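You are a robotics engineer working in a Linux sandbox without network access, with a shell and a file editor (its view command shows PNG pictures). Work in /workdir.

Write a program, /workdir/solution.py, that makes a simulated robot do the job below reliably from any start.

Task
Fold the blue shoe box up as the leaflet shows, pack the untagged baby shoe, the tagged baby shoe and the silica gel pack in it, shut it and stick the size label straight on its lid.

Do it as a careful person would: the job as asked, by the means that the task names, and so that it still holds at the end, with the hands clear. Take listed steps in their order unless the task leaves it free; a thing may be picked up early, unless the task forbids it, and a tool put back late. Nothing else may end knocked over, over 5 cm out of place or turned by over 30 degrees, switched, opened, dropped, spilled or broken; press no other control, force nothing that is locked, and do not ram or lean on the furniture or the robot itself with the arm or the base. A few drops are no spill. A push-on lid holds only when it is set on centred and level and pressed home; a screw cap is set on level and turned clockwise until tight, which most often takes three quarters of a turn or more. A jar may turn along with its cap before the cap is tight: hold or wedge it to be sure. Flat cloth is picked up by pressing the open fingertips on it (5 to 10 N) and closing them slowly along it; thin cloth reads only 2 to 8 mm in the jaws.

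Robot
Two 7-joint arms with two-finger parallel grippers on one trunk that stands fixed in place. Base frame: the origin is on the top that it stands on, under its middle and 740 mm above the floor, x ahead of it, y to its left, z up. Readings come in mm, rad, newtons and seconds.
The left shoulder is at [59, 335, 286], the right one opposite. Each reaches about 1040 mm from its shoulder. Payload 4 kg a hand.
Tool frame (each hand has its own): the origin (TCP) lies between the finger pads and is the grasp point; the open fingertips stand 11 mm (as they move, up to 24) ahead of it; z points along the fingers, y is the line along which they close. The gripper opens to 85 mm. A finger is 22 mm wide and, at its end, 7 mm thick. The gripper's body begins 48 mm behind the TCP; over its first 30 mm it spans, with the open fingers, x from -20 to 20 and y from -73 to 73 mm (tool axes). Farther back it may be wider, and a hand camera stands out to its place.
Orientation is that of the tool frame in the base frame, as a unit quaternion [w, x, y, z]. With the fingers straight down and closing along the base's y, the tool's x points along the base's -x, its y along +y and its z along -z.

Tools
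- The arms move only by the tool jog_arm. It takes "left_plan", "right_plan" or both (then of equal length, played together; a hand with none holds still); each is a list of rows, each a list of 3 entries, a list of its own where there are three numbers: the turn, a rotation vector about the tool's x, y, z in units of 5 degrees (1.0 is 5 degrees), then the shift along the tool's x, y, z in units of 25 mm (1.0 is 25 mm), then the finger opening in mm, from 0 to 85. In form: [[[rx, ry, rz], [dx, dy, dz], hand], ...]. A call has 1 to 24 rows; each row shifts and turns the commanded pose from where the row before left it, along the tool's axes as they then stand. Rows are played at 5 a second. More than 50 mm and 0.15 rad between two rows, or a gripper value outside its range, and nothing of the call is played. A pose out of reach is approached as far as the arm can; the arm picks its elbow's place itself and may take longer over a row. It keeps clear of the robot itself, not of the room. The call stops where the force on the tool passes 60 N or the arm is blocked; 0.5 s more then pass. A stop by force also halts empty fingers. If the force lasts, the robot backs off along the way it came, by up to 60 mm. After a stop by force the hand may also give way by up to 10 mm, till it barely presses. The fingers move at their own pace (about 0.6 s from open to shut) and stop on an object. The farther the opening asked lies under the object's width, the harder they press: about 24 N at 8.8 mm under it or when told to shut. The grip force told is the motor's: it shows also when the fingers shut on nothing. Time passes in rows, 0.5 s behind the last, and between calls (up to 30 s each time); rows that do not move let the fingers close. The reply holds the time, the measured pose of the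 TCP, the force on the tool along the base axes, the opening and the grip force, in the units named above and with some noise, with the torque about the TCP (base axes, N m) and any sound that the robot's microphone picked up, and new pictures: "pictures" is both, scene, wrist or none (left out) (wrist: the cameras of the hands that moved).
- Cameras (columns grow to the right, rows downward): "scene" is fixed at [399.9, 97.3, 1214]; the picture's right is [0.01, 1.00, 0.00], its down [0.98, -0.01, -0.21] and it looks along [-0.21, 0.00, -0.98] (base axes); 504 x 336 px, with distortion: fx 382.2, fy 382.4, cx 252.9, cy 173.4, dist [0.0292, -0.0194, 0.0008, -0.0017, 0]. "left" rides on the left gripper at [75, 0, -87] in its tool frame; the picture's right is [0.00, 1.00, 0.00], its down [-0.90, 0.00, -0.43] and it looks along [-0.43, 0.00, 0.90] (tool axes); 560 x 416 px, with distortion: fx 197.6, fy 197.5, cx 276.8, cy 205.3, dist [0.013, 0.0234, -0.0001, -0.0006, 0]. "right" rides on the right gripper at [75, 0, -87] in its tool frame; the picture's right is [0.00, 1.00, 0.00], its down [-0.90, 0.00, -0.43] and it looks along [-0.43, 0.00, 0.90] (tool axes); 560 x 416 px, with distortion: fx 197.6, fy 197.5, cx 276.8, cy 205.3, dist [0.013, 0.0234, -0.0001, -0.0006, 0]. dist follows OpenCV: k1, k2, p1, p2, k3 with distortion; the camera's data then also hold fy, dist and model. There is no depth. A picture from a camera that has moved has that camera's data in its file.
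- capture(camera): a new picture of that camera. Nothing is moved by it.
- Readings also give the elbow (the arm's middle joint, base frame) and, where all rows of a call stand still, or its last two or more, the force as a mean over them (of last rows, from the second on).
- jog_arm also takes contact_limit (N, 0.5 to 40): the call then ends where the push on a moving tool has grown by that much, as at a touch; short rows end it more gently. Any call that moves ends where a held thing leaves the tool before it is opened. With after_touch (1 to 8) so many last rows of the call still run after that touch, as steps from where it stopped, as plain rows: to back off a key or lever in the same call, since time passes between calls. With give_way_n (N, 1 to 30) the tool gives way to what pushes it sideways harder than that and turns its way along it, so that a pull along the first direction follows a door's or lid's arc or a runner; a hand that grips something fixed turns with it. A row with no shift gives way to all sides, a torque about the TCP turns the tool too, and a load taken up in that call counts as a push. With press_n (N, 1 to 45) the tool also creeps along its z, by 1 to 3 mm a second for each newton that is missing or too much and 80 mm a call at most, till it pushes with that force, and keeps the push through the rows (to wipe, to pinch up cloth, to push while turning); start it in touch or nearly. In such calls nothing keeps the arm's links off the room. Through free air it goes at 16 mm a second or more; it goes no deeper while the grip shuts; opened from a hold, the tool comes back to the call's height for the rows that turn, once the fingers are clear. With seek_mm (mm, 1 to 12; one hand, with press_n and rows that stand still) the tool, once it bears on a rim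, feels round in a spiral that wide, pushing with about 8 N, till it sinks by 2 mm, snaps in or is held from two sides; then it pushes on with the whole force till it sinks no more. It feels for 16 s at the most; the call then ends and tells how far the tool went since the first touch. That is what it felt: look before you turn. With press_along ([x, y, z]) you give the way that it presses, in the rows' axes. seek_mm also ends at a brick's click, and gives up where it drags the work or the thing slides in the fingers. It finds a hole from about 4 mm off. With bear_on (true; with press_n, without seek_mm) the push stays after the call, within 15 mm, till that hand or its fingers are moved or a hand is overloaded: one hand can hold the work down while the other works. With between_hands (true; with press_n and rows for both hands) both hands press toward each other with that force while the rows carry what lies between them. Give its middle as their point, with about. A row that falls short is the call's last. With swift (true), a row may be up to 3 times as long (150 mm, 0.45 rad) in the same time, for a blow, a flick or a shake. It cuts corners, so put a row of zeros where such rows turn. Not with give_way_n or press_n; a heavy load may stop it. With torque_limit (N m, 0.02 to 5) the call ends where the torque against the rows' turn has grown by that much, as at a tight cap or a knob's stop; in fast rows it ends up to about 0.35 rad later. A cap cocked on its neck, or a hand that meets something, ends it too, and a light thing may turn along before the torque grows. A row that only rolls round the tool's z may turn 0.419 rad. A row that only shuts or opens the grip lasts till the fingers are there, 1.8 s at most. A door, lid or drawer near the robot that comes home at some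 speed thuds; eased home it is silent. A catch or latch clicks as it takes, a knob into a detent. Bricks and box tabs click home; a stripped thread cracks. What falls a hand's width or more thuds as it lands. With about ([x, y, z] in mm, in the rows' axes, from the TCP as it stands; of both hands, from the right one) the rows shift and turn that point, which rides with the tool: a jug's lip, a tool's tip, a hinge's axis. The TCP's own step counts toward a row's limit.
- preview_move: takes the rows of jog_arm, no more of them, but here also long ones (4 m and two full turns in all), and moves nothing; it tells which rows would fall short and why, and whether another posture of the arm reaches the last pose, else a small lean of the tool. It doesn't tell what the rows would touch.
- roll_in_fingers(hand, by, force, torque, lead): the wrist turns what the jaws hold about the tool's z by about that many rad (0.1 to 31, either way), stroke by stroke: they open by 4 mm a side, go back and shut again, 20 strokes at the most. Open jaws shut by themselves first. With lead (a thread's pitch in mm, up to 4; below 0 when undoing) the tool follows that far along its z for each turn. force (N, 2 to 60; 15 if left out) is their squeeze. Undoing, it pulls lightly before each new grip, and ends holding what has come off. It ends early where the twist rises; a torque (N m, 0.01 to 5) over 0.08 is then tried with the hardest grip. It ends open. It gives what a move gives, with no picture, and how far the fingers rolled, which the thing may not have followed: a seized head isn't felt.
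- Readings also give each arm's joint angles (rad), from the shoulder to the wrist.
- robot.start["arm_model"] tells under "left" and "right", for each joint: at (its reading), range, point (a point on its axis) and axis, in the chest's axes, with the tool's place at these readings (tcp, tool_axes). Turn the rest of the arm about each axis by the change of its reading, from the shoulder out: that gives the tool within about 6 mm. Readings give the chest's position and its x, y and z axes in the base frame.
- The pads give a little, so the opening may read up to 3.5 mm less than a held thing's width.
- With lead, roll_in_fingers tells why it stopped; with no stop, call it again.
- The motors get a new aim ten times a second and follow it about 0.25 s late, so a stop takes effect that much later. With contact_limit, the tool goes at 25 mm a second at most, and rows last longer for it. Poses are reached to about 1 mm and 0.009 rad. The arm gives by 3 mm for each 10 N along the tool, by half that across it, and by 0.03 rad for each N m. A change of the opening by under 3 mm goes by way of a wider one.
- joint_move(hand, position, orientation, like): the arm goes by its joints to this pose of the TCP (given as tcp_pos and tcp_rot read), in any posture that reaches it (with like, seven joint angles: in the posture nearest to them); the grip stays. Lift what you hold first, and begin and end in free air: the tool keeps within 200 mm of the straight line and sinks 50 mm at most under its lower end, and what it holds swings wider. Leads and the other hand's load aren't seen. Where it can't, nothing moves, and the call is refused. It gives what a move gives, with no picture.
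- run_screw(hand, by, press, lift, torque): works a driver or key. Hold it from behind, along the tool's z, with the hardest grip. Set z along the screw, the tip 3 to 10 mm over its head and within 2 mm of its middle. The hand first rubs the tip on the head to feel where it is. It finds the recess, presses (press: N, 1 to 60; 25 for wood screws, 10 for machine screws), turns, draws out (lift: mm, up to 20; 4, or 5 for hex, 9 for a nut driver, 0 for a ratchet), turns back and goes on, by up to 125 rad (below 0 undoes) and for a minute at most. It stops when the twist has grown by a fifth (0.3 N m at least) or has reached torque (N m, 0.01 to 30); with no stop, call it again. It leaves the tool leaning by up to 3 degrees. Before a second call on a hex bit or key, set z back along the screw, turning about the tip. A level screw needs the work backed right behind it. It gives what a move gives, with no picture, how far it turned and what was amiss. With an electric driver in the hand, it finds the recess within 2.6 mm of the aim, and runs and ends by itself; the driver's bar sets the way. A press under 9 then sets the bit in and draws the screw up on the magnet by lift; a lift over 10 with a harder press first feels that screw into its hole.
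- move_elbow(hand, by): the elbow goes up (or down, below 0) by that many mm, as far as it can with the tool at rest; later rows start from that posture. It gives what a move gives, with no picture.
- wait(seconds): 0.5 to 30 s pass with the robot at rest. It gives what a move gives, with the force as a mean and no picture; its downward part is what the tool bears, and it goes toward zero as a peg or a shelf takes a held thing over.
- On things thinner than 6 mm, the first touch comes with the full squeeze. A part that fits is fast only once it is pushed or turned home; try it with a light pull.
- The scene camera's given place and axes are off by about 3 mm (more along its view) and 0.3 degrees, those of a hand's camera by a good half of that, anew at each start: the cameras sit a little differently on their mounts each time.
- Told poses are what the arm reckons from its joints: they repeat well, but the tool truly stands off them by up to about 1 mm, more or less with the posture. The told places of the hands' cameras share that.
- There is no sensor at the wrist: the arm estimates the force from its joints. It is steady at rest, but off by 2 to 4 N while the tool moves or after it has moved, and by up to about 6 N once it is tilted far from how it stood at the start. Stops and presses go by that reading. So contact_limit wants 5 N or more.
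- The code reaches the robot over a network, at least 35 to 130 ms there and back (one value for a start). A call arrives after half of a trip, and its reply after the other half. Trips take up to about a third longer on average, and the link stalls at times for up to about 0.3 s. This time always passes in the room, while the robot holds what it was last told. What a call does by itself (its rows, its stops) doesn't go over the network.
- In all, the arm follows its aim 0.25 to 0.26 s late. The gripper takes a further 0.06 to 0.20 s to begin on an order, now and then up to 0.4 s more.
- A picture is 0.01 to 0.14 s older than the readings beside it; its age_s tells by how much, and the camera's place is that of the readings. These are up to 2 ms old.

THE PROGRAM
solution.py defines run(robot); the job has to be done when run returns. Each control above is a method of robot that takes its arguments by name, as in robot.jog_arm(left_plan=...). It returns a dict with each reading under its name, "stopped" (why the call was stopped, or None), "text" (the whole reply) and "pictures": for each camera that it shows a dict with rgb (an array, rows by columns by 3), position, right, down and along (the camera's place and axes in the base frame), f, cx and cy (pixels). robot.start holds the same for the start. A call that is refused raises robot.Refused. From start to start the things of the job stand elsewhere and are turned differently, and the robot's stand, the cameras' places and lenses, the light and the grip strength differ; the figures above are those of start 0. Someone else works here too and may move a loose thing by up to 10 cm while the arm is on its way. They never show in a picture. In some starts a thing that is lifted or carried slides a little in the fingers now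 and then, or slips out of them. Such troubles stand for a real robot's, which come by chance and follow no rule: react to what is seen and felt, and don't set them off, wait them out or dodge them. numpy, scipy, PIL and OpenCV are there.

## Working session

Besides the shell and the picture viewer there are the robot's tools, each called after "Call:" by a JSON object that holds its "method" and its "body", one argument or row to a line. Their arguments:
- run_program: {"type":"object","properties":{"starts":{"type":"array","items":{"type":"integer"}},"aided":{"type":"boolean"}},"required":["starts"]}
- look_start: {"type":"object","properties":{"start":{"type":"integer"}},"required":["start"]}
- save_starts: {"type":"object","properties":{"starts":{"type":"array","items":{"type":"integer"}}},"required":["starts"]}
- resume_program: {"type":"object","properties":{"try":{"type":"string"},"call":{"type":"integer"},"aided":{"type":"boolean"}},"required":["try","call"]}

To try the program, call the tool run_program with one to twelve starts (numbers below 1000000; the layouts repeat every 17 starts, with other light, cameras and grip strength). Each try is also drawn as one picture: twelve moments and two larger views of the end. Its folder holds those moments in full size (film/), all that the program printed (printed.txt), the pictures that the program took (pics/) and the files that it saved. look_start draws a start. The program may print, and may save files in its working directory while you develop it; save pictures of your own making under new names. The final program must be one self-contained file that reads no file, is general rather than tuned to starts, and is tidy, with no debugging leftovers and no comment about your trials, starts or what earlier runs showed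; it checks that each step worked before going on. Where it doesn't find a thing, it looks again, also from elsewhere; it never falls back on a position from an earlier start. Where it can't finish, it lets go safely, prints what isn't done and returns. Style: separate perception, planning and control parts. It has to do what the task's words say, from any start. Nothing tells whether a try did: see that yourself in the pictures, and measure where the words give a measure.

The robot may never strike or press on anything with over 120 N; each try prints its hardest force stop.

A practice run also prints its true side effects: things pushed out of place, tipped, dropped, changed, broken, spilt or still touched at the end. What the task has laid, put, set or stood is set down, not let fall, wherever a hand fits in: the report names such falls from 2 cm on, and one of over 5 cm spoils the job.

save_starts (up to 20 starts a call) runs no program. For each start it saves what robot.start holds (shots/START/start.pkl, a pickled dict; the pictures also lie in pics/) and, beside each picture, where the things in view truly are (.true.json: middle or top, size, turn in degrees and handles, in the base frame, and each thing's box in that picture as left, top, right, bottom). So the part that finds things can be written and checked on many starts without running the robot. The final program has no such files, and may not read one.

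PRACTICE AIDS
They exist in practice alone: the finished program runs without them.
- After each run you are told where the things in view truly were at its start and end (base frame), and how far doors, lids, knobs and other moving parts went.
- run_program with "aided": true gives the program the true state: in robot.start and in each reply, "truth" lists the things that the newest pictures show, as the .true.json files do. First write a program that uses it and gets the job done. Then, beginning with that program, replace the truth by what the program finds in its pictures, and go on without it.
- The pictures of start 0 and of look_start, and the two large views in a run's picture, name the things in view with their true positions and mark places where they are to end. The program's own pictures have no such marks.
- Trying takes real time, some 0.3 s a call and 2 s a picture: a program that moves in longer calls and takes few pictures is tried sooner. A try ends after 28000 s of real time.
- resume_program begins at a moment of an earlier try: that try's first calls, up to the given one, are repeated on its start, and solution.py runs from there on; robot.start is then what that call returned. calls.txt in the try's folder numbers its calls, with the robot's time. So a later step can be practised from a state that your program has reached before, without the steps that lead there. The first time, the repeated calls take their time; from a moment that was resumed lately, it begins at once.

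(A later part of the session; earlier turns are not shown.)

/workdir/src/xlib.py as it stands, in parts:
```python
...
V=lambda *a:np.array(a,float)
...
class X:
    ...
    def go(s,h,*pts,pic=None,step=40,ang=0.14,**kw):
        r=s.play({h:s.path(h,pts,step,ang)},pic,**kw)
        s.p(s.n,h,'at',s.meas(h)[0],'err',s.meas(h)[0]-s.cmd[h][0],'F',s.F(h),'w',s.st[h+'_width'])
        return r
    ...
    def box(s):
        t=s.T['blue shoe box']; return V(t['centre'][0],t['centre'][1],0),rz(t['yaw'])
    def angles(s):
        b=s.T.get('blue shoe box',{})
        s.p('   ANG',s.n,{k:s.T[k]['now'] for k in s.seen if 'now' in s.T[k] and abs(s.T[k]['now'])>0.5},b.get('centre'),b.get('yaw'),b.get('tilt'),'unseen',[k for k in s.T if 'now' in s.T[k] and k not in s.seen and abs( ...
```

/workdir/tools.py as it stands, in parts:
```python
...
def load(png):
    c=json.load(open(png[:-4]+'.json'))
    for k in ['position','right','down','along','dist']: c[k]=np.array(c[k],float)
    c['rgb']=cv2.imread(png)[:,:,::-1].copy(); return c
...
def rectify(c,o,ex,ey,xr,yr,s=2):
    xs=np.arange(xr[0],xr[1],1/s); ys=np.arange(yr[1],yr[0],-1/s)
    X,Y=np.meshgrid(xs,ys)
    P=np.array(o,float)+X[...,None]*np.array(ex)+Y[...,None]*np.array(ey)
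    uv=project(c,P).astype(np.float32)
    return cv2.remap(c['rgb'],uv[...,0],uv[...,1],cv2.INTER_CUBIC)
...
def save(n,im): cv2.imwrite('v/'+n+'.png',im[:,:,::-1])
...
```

```bash
cd /workdir; ls; cat src/xlib.py; cat tools.py; cat lay.py
```

```text
lay.py
pics
runs
shots
solution.py
src
start0
tools.py
v
import numpy as np, time, json, math
from scipy.spatial.transform import Rotation as Rot
np.set_printoptions(precision=1,suppress=True,linewidth=200)
def qR(q): return Rot.from_quat([q[1],q[2],q[3],q[0]]).as_matrix()
def Rq(R):
    q=Rot.from_matrix(R).as_quat(); return [float(q[3]),float(q[0]),float(q[1]),float(q[2])]
rx=lambda a:Rot.from_euler('x',a,degrees=True).as_matrix()
ry=lambda a:Rot.from_euler('y',a,degrees=True).as_matrix()
rz=lambda a:Rot.from_euler('z',a,degrees=True).as_matrix()
D=np.diag([-1.,1,-1])
V=lambda *a:np.array(a,float)
def rows_to(p,R,p1,R1,w,step=40,ang=0.14,n=1):
    rv=Rot.from_matrix(R.T@R1).as_rotvec()
    n=max(n,int(np.ceil(max(np.linalg.norm(p1-p)/step,np.linalg.norm(rv)/ang))))
    rows=[];Rc=R.copy()
    for i in range(n):
        rows.append([list(map(float,rv/n/np.radians(5))),list(map(float,Rc.T@((p1-p)/n)/25)),float(w)])
        Rc=Rc@Rot.from_rotvec(rv/n).as_matrix()
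    return rows
class X:
    def __init__(s,robot):
        s.r=robot; s.st=robot.start; s.cmd={h:s.meas(h) for h in('left','right')}; s.w={h:(s.st[h+'_width'] if s.st[h+'_width']>2 else 0) for h in s.cmd}
        s.w={h:min(85,v) for h,v in s.w.items()}
        s.T={}; s.note(s.st); s.log=open('log.txt','w'); s.n=0
    def p(s,*a): print(*a,file=s.log,flush=True)
    def note(s,r):
        for t in r.get('truth') or []: s.T[t['name'].replace('blue shoe box ','')]=dict(t)
        s.seen=[t['name'].replace('blue shoe box ','') for t in r.get('truth') or []]
    def meas(s,h): return np.array(s.st[h+'_tcp_pos'],float),qR(s.st[h+'_tcp_rot'])
    def F(s,h): return np.array(s.st[h+'_ft_force'])
    def sync(s,h): s.cmd[h]=s.meas(h)
    def path(s,h,pts,step=40,ang=0.14):
        rows=[];p,R=s.cmd[h]
        for pt in pts:
            p1,R1=np.array(pt[0],float),pt[1]
            if len(pt)>2 and pt[2] is not None: s.w[h]=pt[2]
            rows+=rows_to(p,R,p1,R1,s.w[h],step,ang,pt[3] if len(pt)>3 else 1); p,R=p1,R1
        s.cmd[h]=(p,R); return rows
    def play(s,plans,pic=None,**kw):
        n=max(len(v) for v in plans.values())
        for h in plans: plans[h]=plans[h]+[[[0,0,0],[0,0,0],float(s.w[h])]]*(n-len(plans[h]))
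        for i in range(0,n,24):
            k={h+'_plan':v[i:i+24] for h,v in plans.items()}
            if pic and i+24>=n: k['pictures']=pic
            s.st=s.r.jog_arm(**k,**kw); s.n+=1; s.note(s.st)
            extra=[l for l in s.st['text'].split('\n') if not l.startswith(('left_','right_','chest','time_s','left joints','right joints'))]
            if extra: s.p('   !',s.n,extra)
            if s.st['stopped']:
                for h in plans: s.sync(h)
                break
        return s.st
    def go(s,h,*pts,pic=None,step=40,ang=0.14,**kw):
        r=s.play({h:s.path(h,pts,step,ang)},pic,**kw)
        s.p(s.n,h,'at',s.meas(h)[0],'err',s.meas(h)[0]-s.cmd[h][0],'F',s.F(h),'w',s.st[h+'_width'])
        return r
    def cap(s,c):
        r=s.r.capture(camera=c); s.n+=1; s.note(r); return r
    def box(s):
        t=s.T['blue shoe box']; return V(t['centre'][0],t['centre'][1],0),rz(t['yaw'])
    def angles(s):
        b=s.T.get('blue shoe box',{})
        s.p('   ANG',s.n,{k:s.T[k]['now'] for k in s.seen if 'now' in s.T[k] and abs(s.T[k]['now'])>0.5},b.get('centre'),b.get('yaw'),b.get('tilt'),'unseen',[k for k in s.T if 'now' in s.T[k] and k not in s.seen and abs(s.T[k]['now'])>0.5])
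import json,cv2,numpy as np,glob,pickle
def load(png):
    c=json.load(open(png[:-4]+'.json'))
    for k in ['position','right','down','along','dist']: c[k]=np.array(c[k],float)
    c['rgb']=cv2.imread(png)[:,:,::-1].copy(); return c
def project(c,P):
    d=np.asarray(P,float)-c['position']
    z=d@c['along']; x=d@c['right']/z; y=d@c['down']/z
    k1,k2,p1,p2,k3=c['dist']; r2=x*x+y*y; f=1+k1*r2+k2*r2*r2+k3*r2**3
    xd=x*f+2*p1*x*y+p2*(r2+2*x*x); yd=y*f+p1*(r2+2*y*y)+2*p2*x*y
    u=c['f']*xd+c['cx']; v=c['fy']*yd+c['cy']
    bad=(z<=1)|(r2>5)
    return np.stack([np.where(bad,-1e4,u),np.where(bad,-1e4,v)],-1)
def rectify(c,o,ex,ey,xr,yr,s=2):
    xs=np.arange(xr[0],xr[1],1/s); ys=np.arange(yr[1],yr[0],-1/s)
    X,Y=np.meshgrid(xs,ys)
    P=np.array(o,float)+X[...,None]*np.array(ex)+Y[...,None]*np.array(ey)
    uv=project(c,P).astype(np.float32)
    return cv2.remap(c['rgb'],uv[...,0],uv[...,1],cv2.INTER_CUBIC)
def grid(im,xr,yr,s,step=20):
    im=im.copy(); ov=im.copy()
    for x in range(int(np.ceil(xr[0]/step))*step,int(xr[1]),step):
        px=int((x-xr[0])*s); cv2.line(ov,(px,0),(px,im.shape[0]),(255,0,0),1); cv2.putText(im,str(x),(px-10,10),0,0.35,(255,255,0),1)
    for y in range(int(np.ceil(yr[0]/step))*step,int(yr[1]),step):
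        py=int((yr[1]-y)*s); cv2.line(ov,(0,py),(im.shape[1],py),(255,0,0),1); cv2.putText(im,str(y),(0,py+4),0,0.35,(255,255,0),1)
    return cv2.addWeighted(im,0.75,ov,0.25,0)
def save(n,im): cv2.imwrite('v/'+n+'.png',im[:,:,::-1])
def sheet(files,out='v/a.png',cols=3,scale=1.0,rot=False):
    ims=[]
    for f in files:
        im=cv2.imread(f)
        if rot and 'scene' not in f: im=cv2.rotate(im,cv2.ROTATE_180)
        im=cv2.resize(im,(int(560*scale),int(416*scale)),interpolation=cv2.INTER_AREA if scale<1 else cv2.INTER_CUBIC)
        cv2.putText(im,f.split('/')[-1][:-4],(5,15),0,0.5,(0,0,255),2); ims.append(im)
    while len(ims)%cols: ims.append(ims[0]*0)
    cv2.imwrite(out,np.vstack([np.hstack(ims[i:i+cols]) for i in range(0,len(ims),cols)]))
import json,pickle,numpy as np
for s in range(17):
    T={}
    for c in ['scene','left','right']:
        for t in json.load(open(f'shots/{s}/pics/000_{c}.true.json'))['things']: T[t['name']]=t
    d=pickle.load(open(f'shots/{s}/start.pkl','rb'))
    print('==',s,'L',d['left_tcp_pos'],d['left_tcp_rot'],'R',d['right_tcp_pos'],d['right_tcp_rot'],'chest',d['chest position'], 'bases',d['arm_model']['left']['point'][0],d['arm_model']['right']['point'][0])
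    for n,t in T.items():
        if 'moves' not in t: print('   ',n,t.get('centre',t.get('top')),t['size'],t['yaw'])
```

View /workdir/start0/pics/000_scene.png

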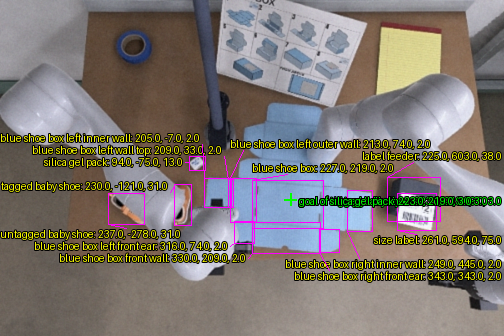

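```bash
cd /workdir; python lay.py | grep -v "^    *$" | awk '{print}' | sed -e 's/chest.*bases/bases/' | cut -c1-170 | grep -v "masking\|yellow" | head -150; ls v; python -c "
import pickle
d=pickle.load(open('shots/0/start.pkl','rb'))
print(d.keys()); print(d['arm_model']['left'])"
```

```text
== 0 L [439.7, 546.6, 338.4] [0.0, 0.0, 1.0, 0.0] R [375.0, 30.4, 344.2] [0.0, 0.0, 1.0, -0.001] bases [60.0, 330.0, -128.3] [60.0, -330.0, -128.3]
    blue shoe box [227.0, 219.0, 2.0] [216.0, 133.0, 3.0] 84.0
    untagged baby shoe [237.0, -278.0, 31.0] [54.0, 135.0, 62.0] -35.0
    blue shoe box inside [223.0, 219.0, 3.0] [172.0, 106.0] 84.0
    tagged baby shoe [230.0, -121.0, 31.0] [54.0, 135.0, 62.0] 86.0
    silica gel pack [94.0, -75.0, 13.0] [40.0, 30.0, 25.0] 128.0
    size label [261.0, 594.0, 75.0] [102.0, 92.0, 0.0] 76.0
    label feeder [225.0, 603.0, 38.0] [120.0, 118.0, 75.0] 76.0
== 1 L [543.2, 8.4, 305.4] [0.0, 0.0, 1.0, 0.0] R [455.2, -431.9, 344.3] [0.001, -0.001, 1.0, -0.001] bases [60.0, 330.0, -128.3] [60.0, -330.0, -128.3]
    blue shoe box [480.0, -92.0, 2.0] [216.0, 133.0, 3.0] 144.0
    untagged baby shoe [803.0, -417.0, 31.0] [54.0, 135.0, 62.0] -26.0
    blue shoe box inside [478.0, -95.0, 3.0] [172.0, 106.0] 144.0
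    tagged baby shoe [653.0, -372.0, 31.0] [54.0, 135.0, 62.0] 136.0
    silica gel pack [444.0, -440.0, 13.0] [40.0, 30.0, 25.0] -110.0
    size label [184.0, -48.0, 75.0] [102.0, 92.0, 0.0] 110.0
== 2 L [372.6, -53.6, 338.6] [0.0, 0.0, 1.0, -0.001] R [169.2, -662.7, 319.0] [0.001, 0.0, 1.0, -0.001] bases [60.0, 330.0, -128.3] [60.0, -330.0, -128.3]
    blue shoe box [267.0, -253.0, 2.0] [216.0, 133.0, 3.0] 76.0
    untagged baby shoe [228.0, -683.0, 31.0] [54.0, 135.0, 62.0] -142.0
    blue shoe box inside [263.0, -252.0, 3.0] [172.0, 106.0] 76.0
    tagged baby shoe [235.0, -560.0, 31.0] [54.0, 135.0, 62.0] 87.0
    silica gel pack [16.0, -487.0, 13.0] [40.0, 30.0, 25.0] -23.0
    size label [212.0, 137.0, 75.0] [102.0, 92.0, 0.0] 127.0
    label feeder [182.0, 115.0, 38.0] [120.0, 118.0, 75.0] 127.0
== 3 L [372.0, -53.5, 278.9] [0.0, 0.001, 1.0, 0.0] R [167.7, -662.7, 337.7] [0.0, 0.0, 1.0, 0.0] bases [60.0, 330.0, -128.3] [60.0, -330.0, -128.3]
    blue shoe box [314.0, -191.0, 2.0] [216.0, 133.0, 3.0] 107.0
    untagged baby shoe [249.0, -605.0, 31.0] [54.0, 135.0, 62.0] 30.0
    blue shoe box inside [310.0, -193.0, 3.0] [172.0, 106.0] 107.0
    tagged baby shoe [0.0, -446.0, 31.0] [54.0, 135.0, 62.0] -98.0
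    silica gel pack [86.0, -591.0, 13.0] [40.0, 30.0, 25.0] -9.0
    size label [185.0, 157.0, 75.0] [102.0, 92.0, 0.0] 53.0
== 4 L [573.5, 85.7, 264.5] [0.0, 0.0, 1.0, 0.0] R [432.1, -329.7, 282.9] [0.0, 0.001, 1.0, 0.0] bases [60.0, 330.0, -128.3] [60.0, -330.0, -128.3]
    blue shoe box [291.0, 38.0, 2.0] [216.0, 133.0, 3.0] 112.0
    untagged baby shoe [218.0, -415.0, 31.0] [54.0, 135.0, 62.0] -36.0
    blue shoe box inside [287.0, 37.0, 3.0] [172.0, 106.0] 112.0
    tagged baby shoe [217.0, -276.0, 31.0] [54.0, 135.0, 62.0] 77.0
    silica gel pack [75.0, -224.0, 13.0] [40.0, 30.0, 25.0] 137.0
    size label [256.0, 393.0, 75.0] [102.0, 92.0, 0.0] 90.0
== 5 L [477.5, 506.7, 339.3] [0.001, 0.0, 1.0, -0.002] R [374.9, 35.5, 332.8] [0.001, 0.0, 1.0, 0.0] bases [60.0, 330.0, -128.3] [60.0, -330.0, -128.3]
    blue shoe box [313.0, 265.0, 2.0] [216.0, 133.0, 3.0] 101.0
    untagged baby shoe [97.0, -198.0, 31.0] [54.0, 135.0, 62.0] 58.0
    blue shoe box inside [309.0, 264.0, 3.0] [172.0, 106.0] 101.0
    tagged baby shoe [204.0, -29.0, 31.0] [54.0, 135.0, 62.0] 141.0
    silica gel pack [101.0, -33.0, 13.0] [40.0, 30.0, 25.0] -21.0
    size label [108.0, 531.0, 75.0] [102.0, 92.0, 0.0] 83.0
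== 6 L [460.0, 562.3, 275.6] [0.0, 0.0, 1.0, 0.0] R [372.9, 52.7, 271.3] [0.0, 0.0, 1.0, 0.0] bases [60.0, 330.0, -128.3] [60.0, -330.0, -128.3]
    blue shoe box [338.0, 244.0, 2.0] [216.0, 133.0, 3.0] 74.0
    untagged baby shoe [55.0, -139.0, 31.0] [54.0, 135.0, 62.0] 65.0
    blue shoe box inside [334.0, 245.0, 3.0] [172.0, 106.0] 74.0
    tagged baby shoe [313.0, -176.0, 31.0] [54.0, 135.0, 62.0] -44.0
    silica gel pack [102.0, 23.0, 13.0] [40.0, 30.0, 25.0] 57.0
    size label [286.0, 624.0, 75.0] [102.0, 92.0, 0.0] 101.0
    label feeder [249.0, 616.0, 38.0] [120.0, 118.0, 75.0] 101.0
== 7 L [475.4, 263.8, 340.5] [0.002, -0.001, 1.0, 0.002] R [427.0, -169.6, 260.4] [0.0, 0.0, 1.0, 0.0] bases [60.0, 330.0, -128.3] [60.0, -330.0, -128.3]
    blue shoe box [313.0, 76.0, 2.0] [216.0, 133.0, 3.0] 87.0
    untagged baby shoe [32.0, -156.0, 31.0] [54.0, 135.0, 62.0] 10.0
    blue shoe box inside [309.0, 76.0, 3.0] [172.0, 106.0] 87.0
    tagged baby shoe [222.0, -278.0, 31.0] [54.0, 135.0, 62.0] 92.0
    silica gel pack [152.0, -185.0, 13.0] [40.0, 30.0, 25.0] 16.0
    size label [341.0, 421.0, 75.0] [102.0, 92.0, 0.0] 102.0
== 8 L [475.0, 360.8, 263.8] [0.001, 0.001, 1.0, 0.0] R [449.7, -96.2, 240.9] [0.0, 0.001, 1.0, 0.0] bases [60.0, 330.0, -128.3] [60.0, -330.0, -128.3]
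    blue shoe box [247.0, 144.0, 2.0] [216.0, 133.0, 3.0] 99.0
    untagged baby shoe [296.0, -234.0, 31.0] [54.0, 135.0, 62.0] -168.0
    blue shoe box inside [243.0, 144.0, 3.0] [172.0, 106.0] 99.0
    tagged baby shoe [36.0, -191.0, 31.0] [54.0, 135.0, 62.0] 136.0
    silica gel pack [160.0, -324.0, 13.0] [40.0, 30.0, 25.0] -162.0
    size label [335.0, 554.0, 75.0] [102.0, 92.0, 0.0] 126.0
    label feeder [305.0, 532.0, 38.0] [120.0, 118.0, 75.0] 126.0
== 9 L [536.5, -86.0, 277.5] [0.0, 0.0, 1.0, 0.0] R [66.3, -680.2, 318.7] [0.0, 0.0, 1.0, 0.0] bases [60.0, 330.0, -128.3] [60.0, -330.0, -128.3]
    blue shoe box [326.0, -256.0, 2.0] [216.0, 133.0, 3.0] 93.0
    untagged baby shoe [289.0, -712.0, 31.0] [54.0, 135.0, 62.0] -173.0
    blue shoe box inside [322.0, -256.0, 3.0] [172.0, 106.0] 93.0
    tagged baby shoe [157.0, -555.0, 31.0] [54.0, 135.0, 62.0] -108.0
    silica gel pack [9.0, -506.0, 13.0] [40.0, 30.0, 25.0] 41.0
    size label [186.0, 102.0, 75.0] [102.0, 92.0, 0.0] 57.0
== 10 L [376.0, -7.7, 259.3] [0.0, 0.001, 1.0, 0.0] R [444.6, -629.8, 297.9] [0.0, 0.0, 1.0, 0.0] bases [60.0, 330.0, -128.3] [60.0, -330.0, -128.3]
    blue shoe box [258.0, -279.0, 2.0] [216.0, 133.0, 3.0] 71.0
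    untagged baby shoe [18.0, -518.0, 31.0] [54.0, 135.0, 62.0] 124.0
    blue shoe box inside [254.0, -277.0, 3.0] [172.0, 106.0] 71.0
    tagged baby shoe [225.0, -663.0, 31.0] [54.0, 135.0, 62.0] 25.0
    silica gel pack [392.0, -486.0, 13.0] [40.0, 30.0, 25.0] 136.0
    size label [167.0, 49.0, 75.0] [102.0, 92.0, 0.0] 102.0
    label feeder [131.0, 41.0, 38.0] [120.0, 118.0, 75.0] 102.0
== 11 L [576.7, -49.4, 274.0] [0.0, 0.0, 1.0, 0.0] R [374.2, -518.6, 336.8] [0.0, -0.001, 1.0, 0.0] bases [60.0, 330.0, -128.3] [60.0, -330.0, -128.3]
    blue shoe box [263.0, -201.0, 2.0] [216.0, 133.0, 3.0] 63.0
    untagged baby shoe [236.0, -665.0, 31.0] [54.0, 135.0, 62.0] -163.0
    blue shoe box inside [260.0, -199.0, 3.0] [172.0, 106.0] 63.0
    tagged baby shoe [0.0, -484.0, 31.0] [54.0, 135.0, 62.0] 23.0
    silica gel pack [215.0, -531.0, 13.0] [40.0, 30.0, 25.0] 6.0
    size label [215.0, 152.0, 75.0] [102.0, 92.0, 0.0] 64.0
== 12 L [414.9, 197.6, 323.3] [0.001, 0.001, 1.0, 0.0] R [431.3, -159.7, 307.9] [0.0, 0.0, 1.0, 0.0] bases [60.0, 330.0, -128.3] [60.0, -330.0, -128.3]
    blue shoe box [308.0, 91.0, 2.0] [216.0, 133.0, 3.0] 86.0
    untagged baby shoe [233.0, -392.0, 31.0] [54.0, 135.0, 62.0] -143.0
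    blue shoe box inside [304.0, 91.0, 3.0] [172.0, 106.0] 86.0
    tagged baby shoe [299.0, -250.0, 31.0] [54.0, 135.0, 62.0] 113.0
    silica gel pack [119.0, -111.0, 13.0] [40.0, 30.0, 25.0] 140.0
    size label [301.0, 424.0, 75.0] [102.0, 92.0, 0.0] 99.0
== 13 L [375.1, -31.2, 334.4] [0.0, 0.001, 1.0, 0.0] R [61.7, -676.5, 310.6] [0.0, 0.0, 1.0, 0.0] bases [60.0, 330.0, -128.3] [60.0, -330.0, -128.3]
    blue shoe box [293.0, -202.0, 2.0] [216.0, 133.0, 3.0] 106.0
    untagged baby shoe [151.0, -710.0, 31.0] [54.0, 135.0, 62.0] -5.0
    blue shoe box inside [289.0, -203.0, 3.0] [172.0, 106.0] 106.0
    tagged baby shoe [346.0, -654.0, 31.0] [54.0, 135.0, 62.0] -1.0
    silica gel pack [161.0, -519.0, 13.0] [40.0, 30.0, 25.0] 80.0
    size label [193.0, 122.0, 75.0] [102.0, 92.0, 0.0] 87.0
    label feeder [156.0, 125.0, 38.0] [120.0, 118.0, 75.0] 87.0
== 14 L [446.0, 595.3, 279.7] [0.0, 0.0, 1.0, 0.001] R [375.8, 2.7, 306.7] [0.0, 0.0, 1.0, 0.0] bases [60.0, 330.0, -128.3] [60.0, -330.0, -128.3]
    blue shoe box [238.0, 221.0, 2.0] [216.0, 133.0, 3.0] -119.0
    untagged baby shoe [86.0, 656.0, 31.0] [54.0, 135.0, 62.0] 72.0
    blue shoe box inside [242.0, 219.0, 3.0] [172.0, 106.0] -119.0
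    tagged baby shoe [166.0, 528.0, 31.0] [54.0, 135.0, 62.0] -116.0
    silica gel pack [33.0, 569.0, 13.0] [40.0, 30.0, 25.0] -177.0
    size label [206.0, -90.0, 75.0] [102.0, 92.0, 0.0] -126.0
    leaflet [638.0, 436.0, 133.0] [420.0, 193.0, 265.0] -77.0
    label feeder [236.0, -112.0, 38.0] [120.0, 118.0, 75.0] -126.0
== 15 L [536.8, -83.0, 314.4] [0.001, 0.0, 1.0, -0.001] R [492.3, -593.4, 241.3] [0.0, 0.001, 1.0, -0.001] bases [60.0, 330.0, -128.3] [60.0, -330.0, -128.3]
    blue shoe box [338.0, -176.0, 2.0] [216.0, 133.0, 3.0] 88.0
    untagged baby shoe [293.0, -594.0, 31.0] [54.0, 135.0, 62.0] 19.0
    blue shoe box inside [334.0, -176.0, 3.0] [172.0, 106.0] 88.0
    tagged baby shoe [67.0, -599.0, 31.0] [54.0, 135.0, 62.0] 65.0
    silica gel pack [204.0, -498.0, 13.0] [40.0, 30.0, 25.0] -139.0
    size label [139.0, 118.0, 75.0] [102.0, 92.0, 0.0] 81.0
== 16 L [434.6, 151.7, 309.1] [0.002, 0.0, 1.0, -0.002] R [501.9, -208.3, 273.2] [0.0, 0.0, 1.0, 0.0] bases [60.0, 330.0, -128.3] [60.0, -330.0, -128.3]
    blue shoe box [276.0, 90.0, 2.0] [216.0, 133.0, 3.0] 88.0
    untagged baby shoe [356.0, -306.0, 31.0] [54.0, 135.0, 62.0] -113.0
    blue shoe box inside [272.0, 90.0, 3.0] [172.0, 106.0] 88.0
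    tagged baby shoe [11.0, -168.0, 31.0] [54.0, 135.0, 62.0] 103.0
    silica gel pack [157.0, -242.0, 13.0] [40.0, 30.0, 25.0] 171.0
    size label [327.0, 458.0, 75.0] [102.0, 92.0, 0.0] 124.0
a.png
b.png
c.png
dict_keys(['stopped', 'text', 'time_s', 'left_tcp_pos', 'left_tcp_rot', 'left_ft_force', 'left_ft_torque', 'left_width', 'left_gripper_force', 'left_joint angles', 'left_elbow', 'right_tcp_pos', 'right_tcp_rot', 'right_ft_force', 'right_ft_torque', 'right_width', 'right_gripper_force', 'right_joint angles', 'right_elbow', 'chest position', 'chest axes', 'pictures', 'arm_model'])
{'at': [-0.17418, 0.31538, 0.49602, 1.40726, -0.14905, 1.45648, -2.47505], 'range': [[-3.05433, 3.05433], [-2.19911, 2.19911], [-3.05433, 3.05433], [0.03491, 2.53073], [-3.05433, 3.05433], [-2.04204, 2.04204], [-3.05433, 3.05433]], 'point': [[60.0, 330.0, -128.3], [59.1, 335.3, 0.0], [122.2, 352.9, 200.0], [190.3, 359.2, 399.1], [356.9, 482.2, 374.3], [439.7, 547.1, 362.2], [439.7, 547.0, 194.8]], 'axis': [[0.0, 0.0, -1.0], [-0.1733, 0.9849, 0.0], [0.3055, 0.0538, 0.9507], [-0.5981, 0.7877, 0.1476], [0.7808, 0.6143, -0.1143], [-0.6183, 0.7859, 0.0001], [-0.0003, -0.0002, -1.0]], 'slides': [False, False, False, False, False, False, False], 'tcp': [439.7, 546.9, 52.7], 'tool_axes': [[-1.0, -0.0001, 0.0003], [-0.0001, 1.0, -0.0002], [-0.0003, -0.0002, -1.0]]}
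```

```bash
cd /workdir; cat > top.py <<'E'
import json,sys,numpy as np,cv2
from tools import *
def things(s):
    T={}
    for c in ['scene','left','right']:
        for t in json.load(open(f'shots/{s}/pics/000_{c}.true.json'))['things']: T[t['name']]=t
    return T
BL=np.array([(105,-141),(168,-139),(168,-69),(108,-67),(264,-61),(264,61),(108,67),(168,69),(168,139),(100,142),(164,200),(164,243),(97,271),(93,341)],float)
BL=np.vstack([BL,BL[::-1]*[-1,1]])
def top(s,sc=0.28):
    xr=(-850,850); yr=(-850,350)   # horizontal: y, vertical: -x
    im=None
    for cn in ['left','right','scene']:
        c=load(f'shots/{s}/pics/000_{cn}.png')
        r=rectify(c,(0,0,0),(0,1,0),(-1,0,0),xr,yr,sc)
        if cn!='scene': continue
        im=r
    im=im.copy()
    P=lambda p:(int((p[1]-xr[0])*sc),int((yr[1]+p[0])*sc))
    for n,t in things(s).items():
        if 'moves' in t or 'inside' in n: continue
        c=np.array(t.get('centre',t.get('top'))[:2]); a=np.radians(t['yaw']); R=np.array([[np.cos(a),-np.sin(a)],[np.sin(a),np.cos(a)]])
        q=BL if n=='blue shoe box' else np.array([(1,1),(1,-1),(-1,-1),(-1,1)])*np.array(t['size'][:2])/2
        cv2.polylines(im,[np.array([P(c+R@k) for k in q])],True,(255,0,0),1)
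    for p in [(60,330),(60,-330),(0,0)]: cv2.circle(im,P(p),int(48*sc),(0,255,0),1)
    cv2.putText(im,str(s),(5,20),0,0.7,(255,255,0),2)
    return im
if __name__=='__main__':
    for k,ss in enumerate([range(0,9),range(9,18)]):
        ims=[top(s%17) for s in ss]
        save('top%d'%k,np.vstack([np.hstack(ims[i:i+3]) for i in range(0,9,3)]))
E
python top.py
```

```text
(no output)
```

View /workdir/v/top0.png

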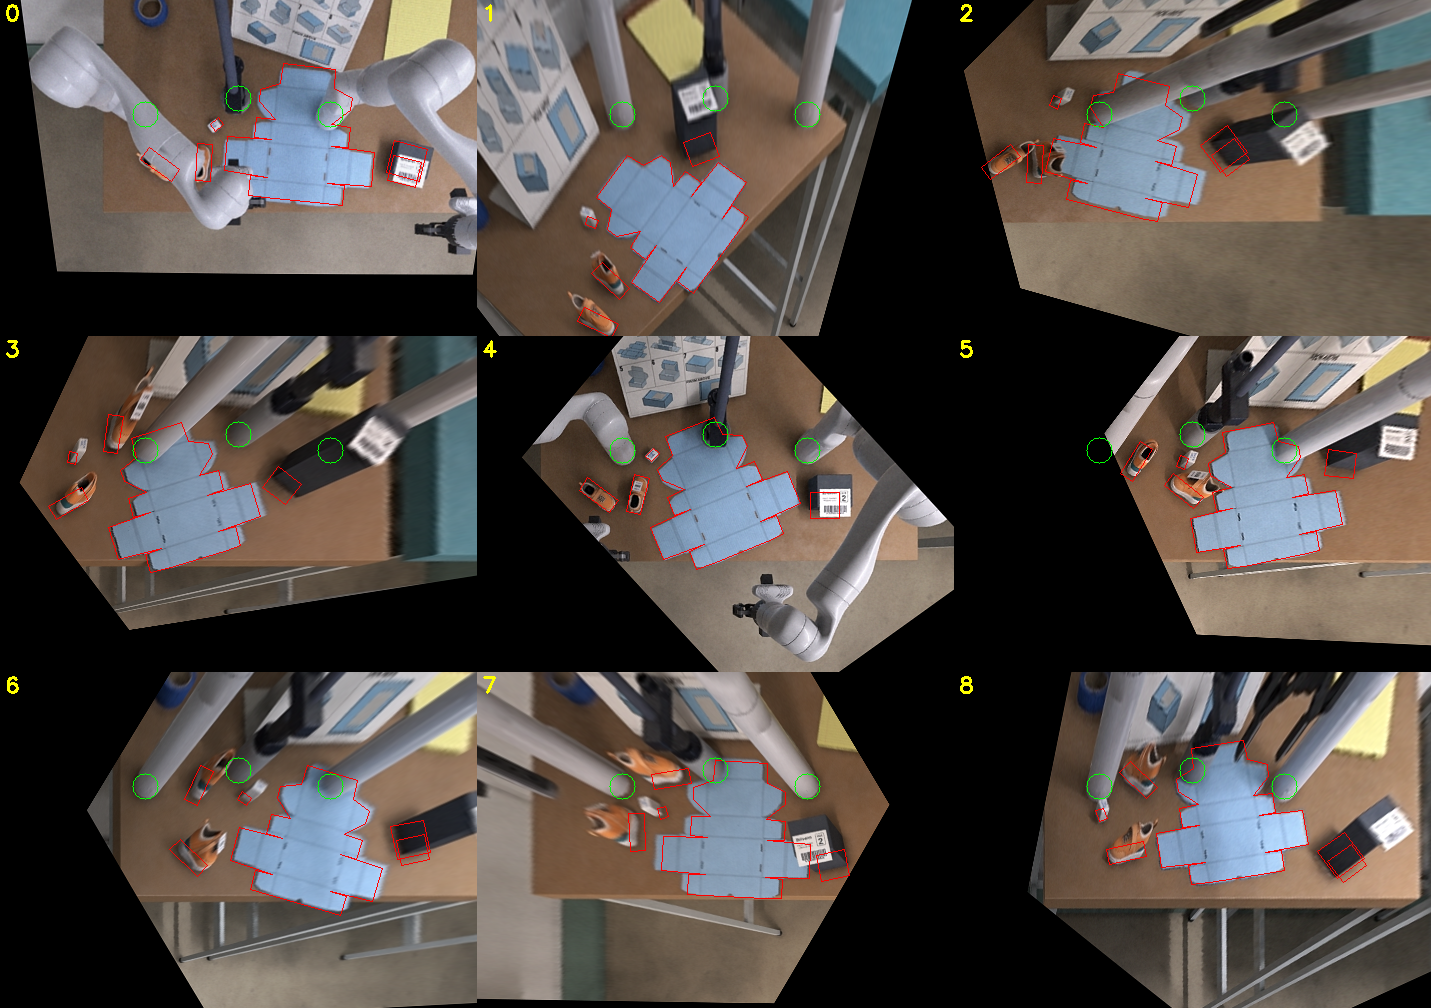

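View /workdir/v/top1.png

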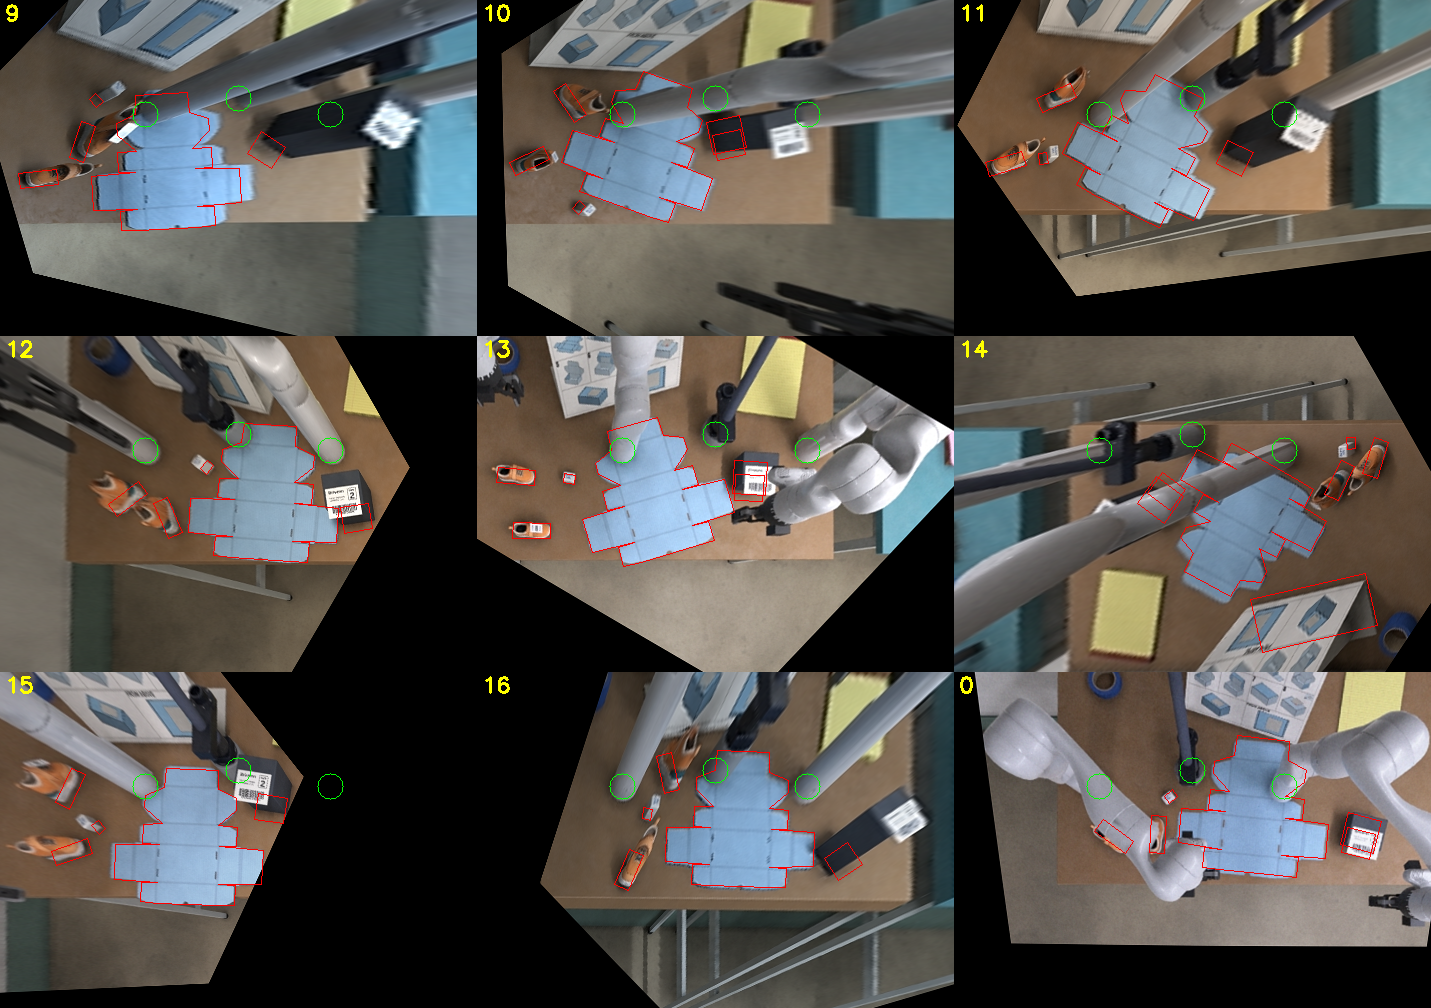

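```bash
cd /workdir; cat > src/x5.py <<'E'
def run(robot):
    x=X(robot)
    o,B=x.box()
    h='right' if o[1]>0 else 'left'
    oth='left' if h=='right' else 'right'
    W=lambda u,v,z:o+B@V(u,v,z)
    p,R=x.cmd[oth]; s=1 if oth=='left' else -1
    x.go(oth,(V(430,s*560,340),R))
    x.go(h,(W(0,0,120),D,0),(W(0,0,35),D))
    x.go(h,(W(0,0,20),D),step=5)
    for d in (10,30,60):
        x.go(h,(W(0,-d,20),D),step=10,pic='scene'); x.angles()
    x.go(h,(W(0,-30,20),D),step=10,pic='scene'); x.angles()
    x.go(h,(W(0,30,20),D),step=10,pic='scene'); x.angles()
    x.go(h,(W(0,30,150),D),pic='both'); x.angles()
    x.p(o,np.degrees(np.arctan2(B[1,0],B[0,0])))
E
cat src/xlib.py src/x5.py > solution.py
```

```text
(no output)
```

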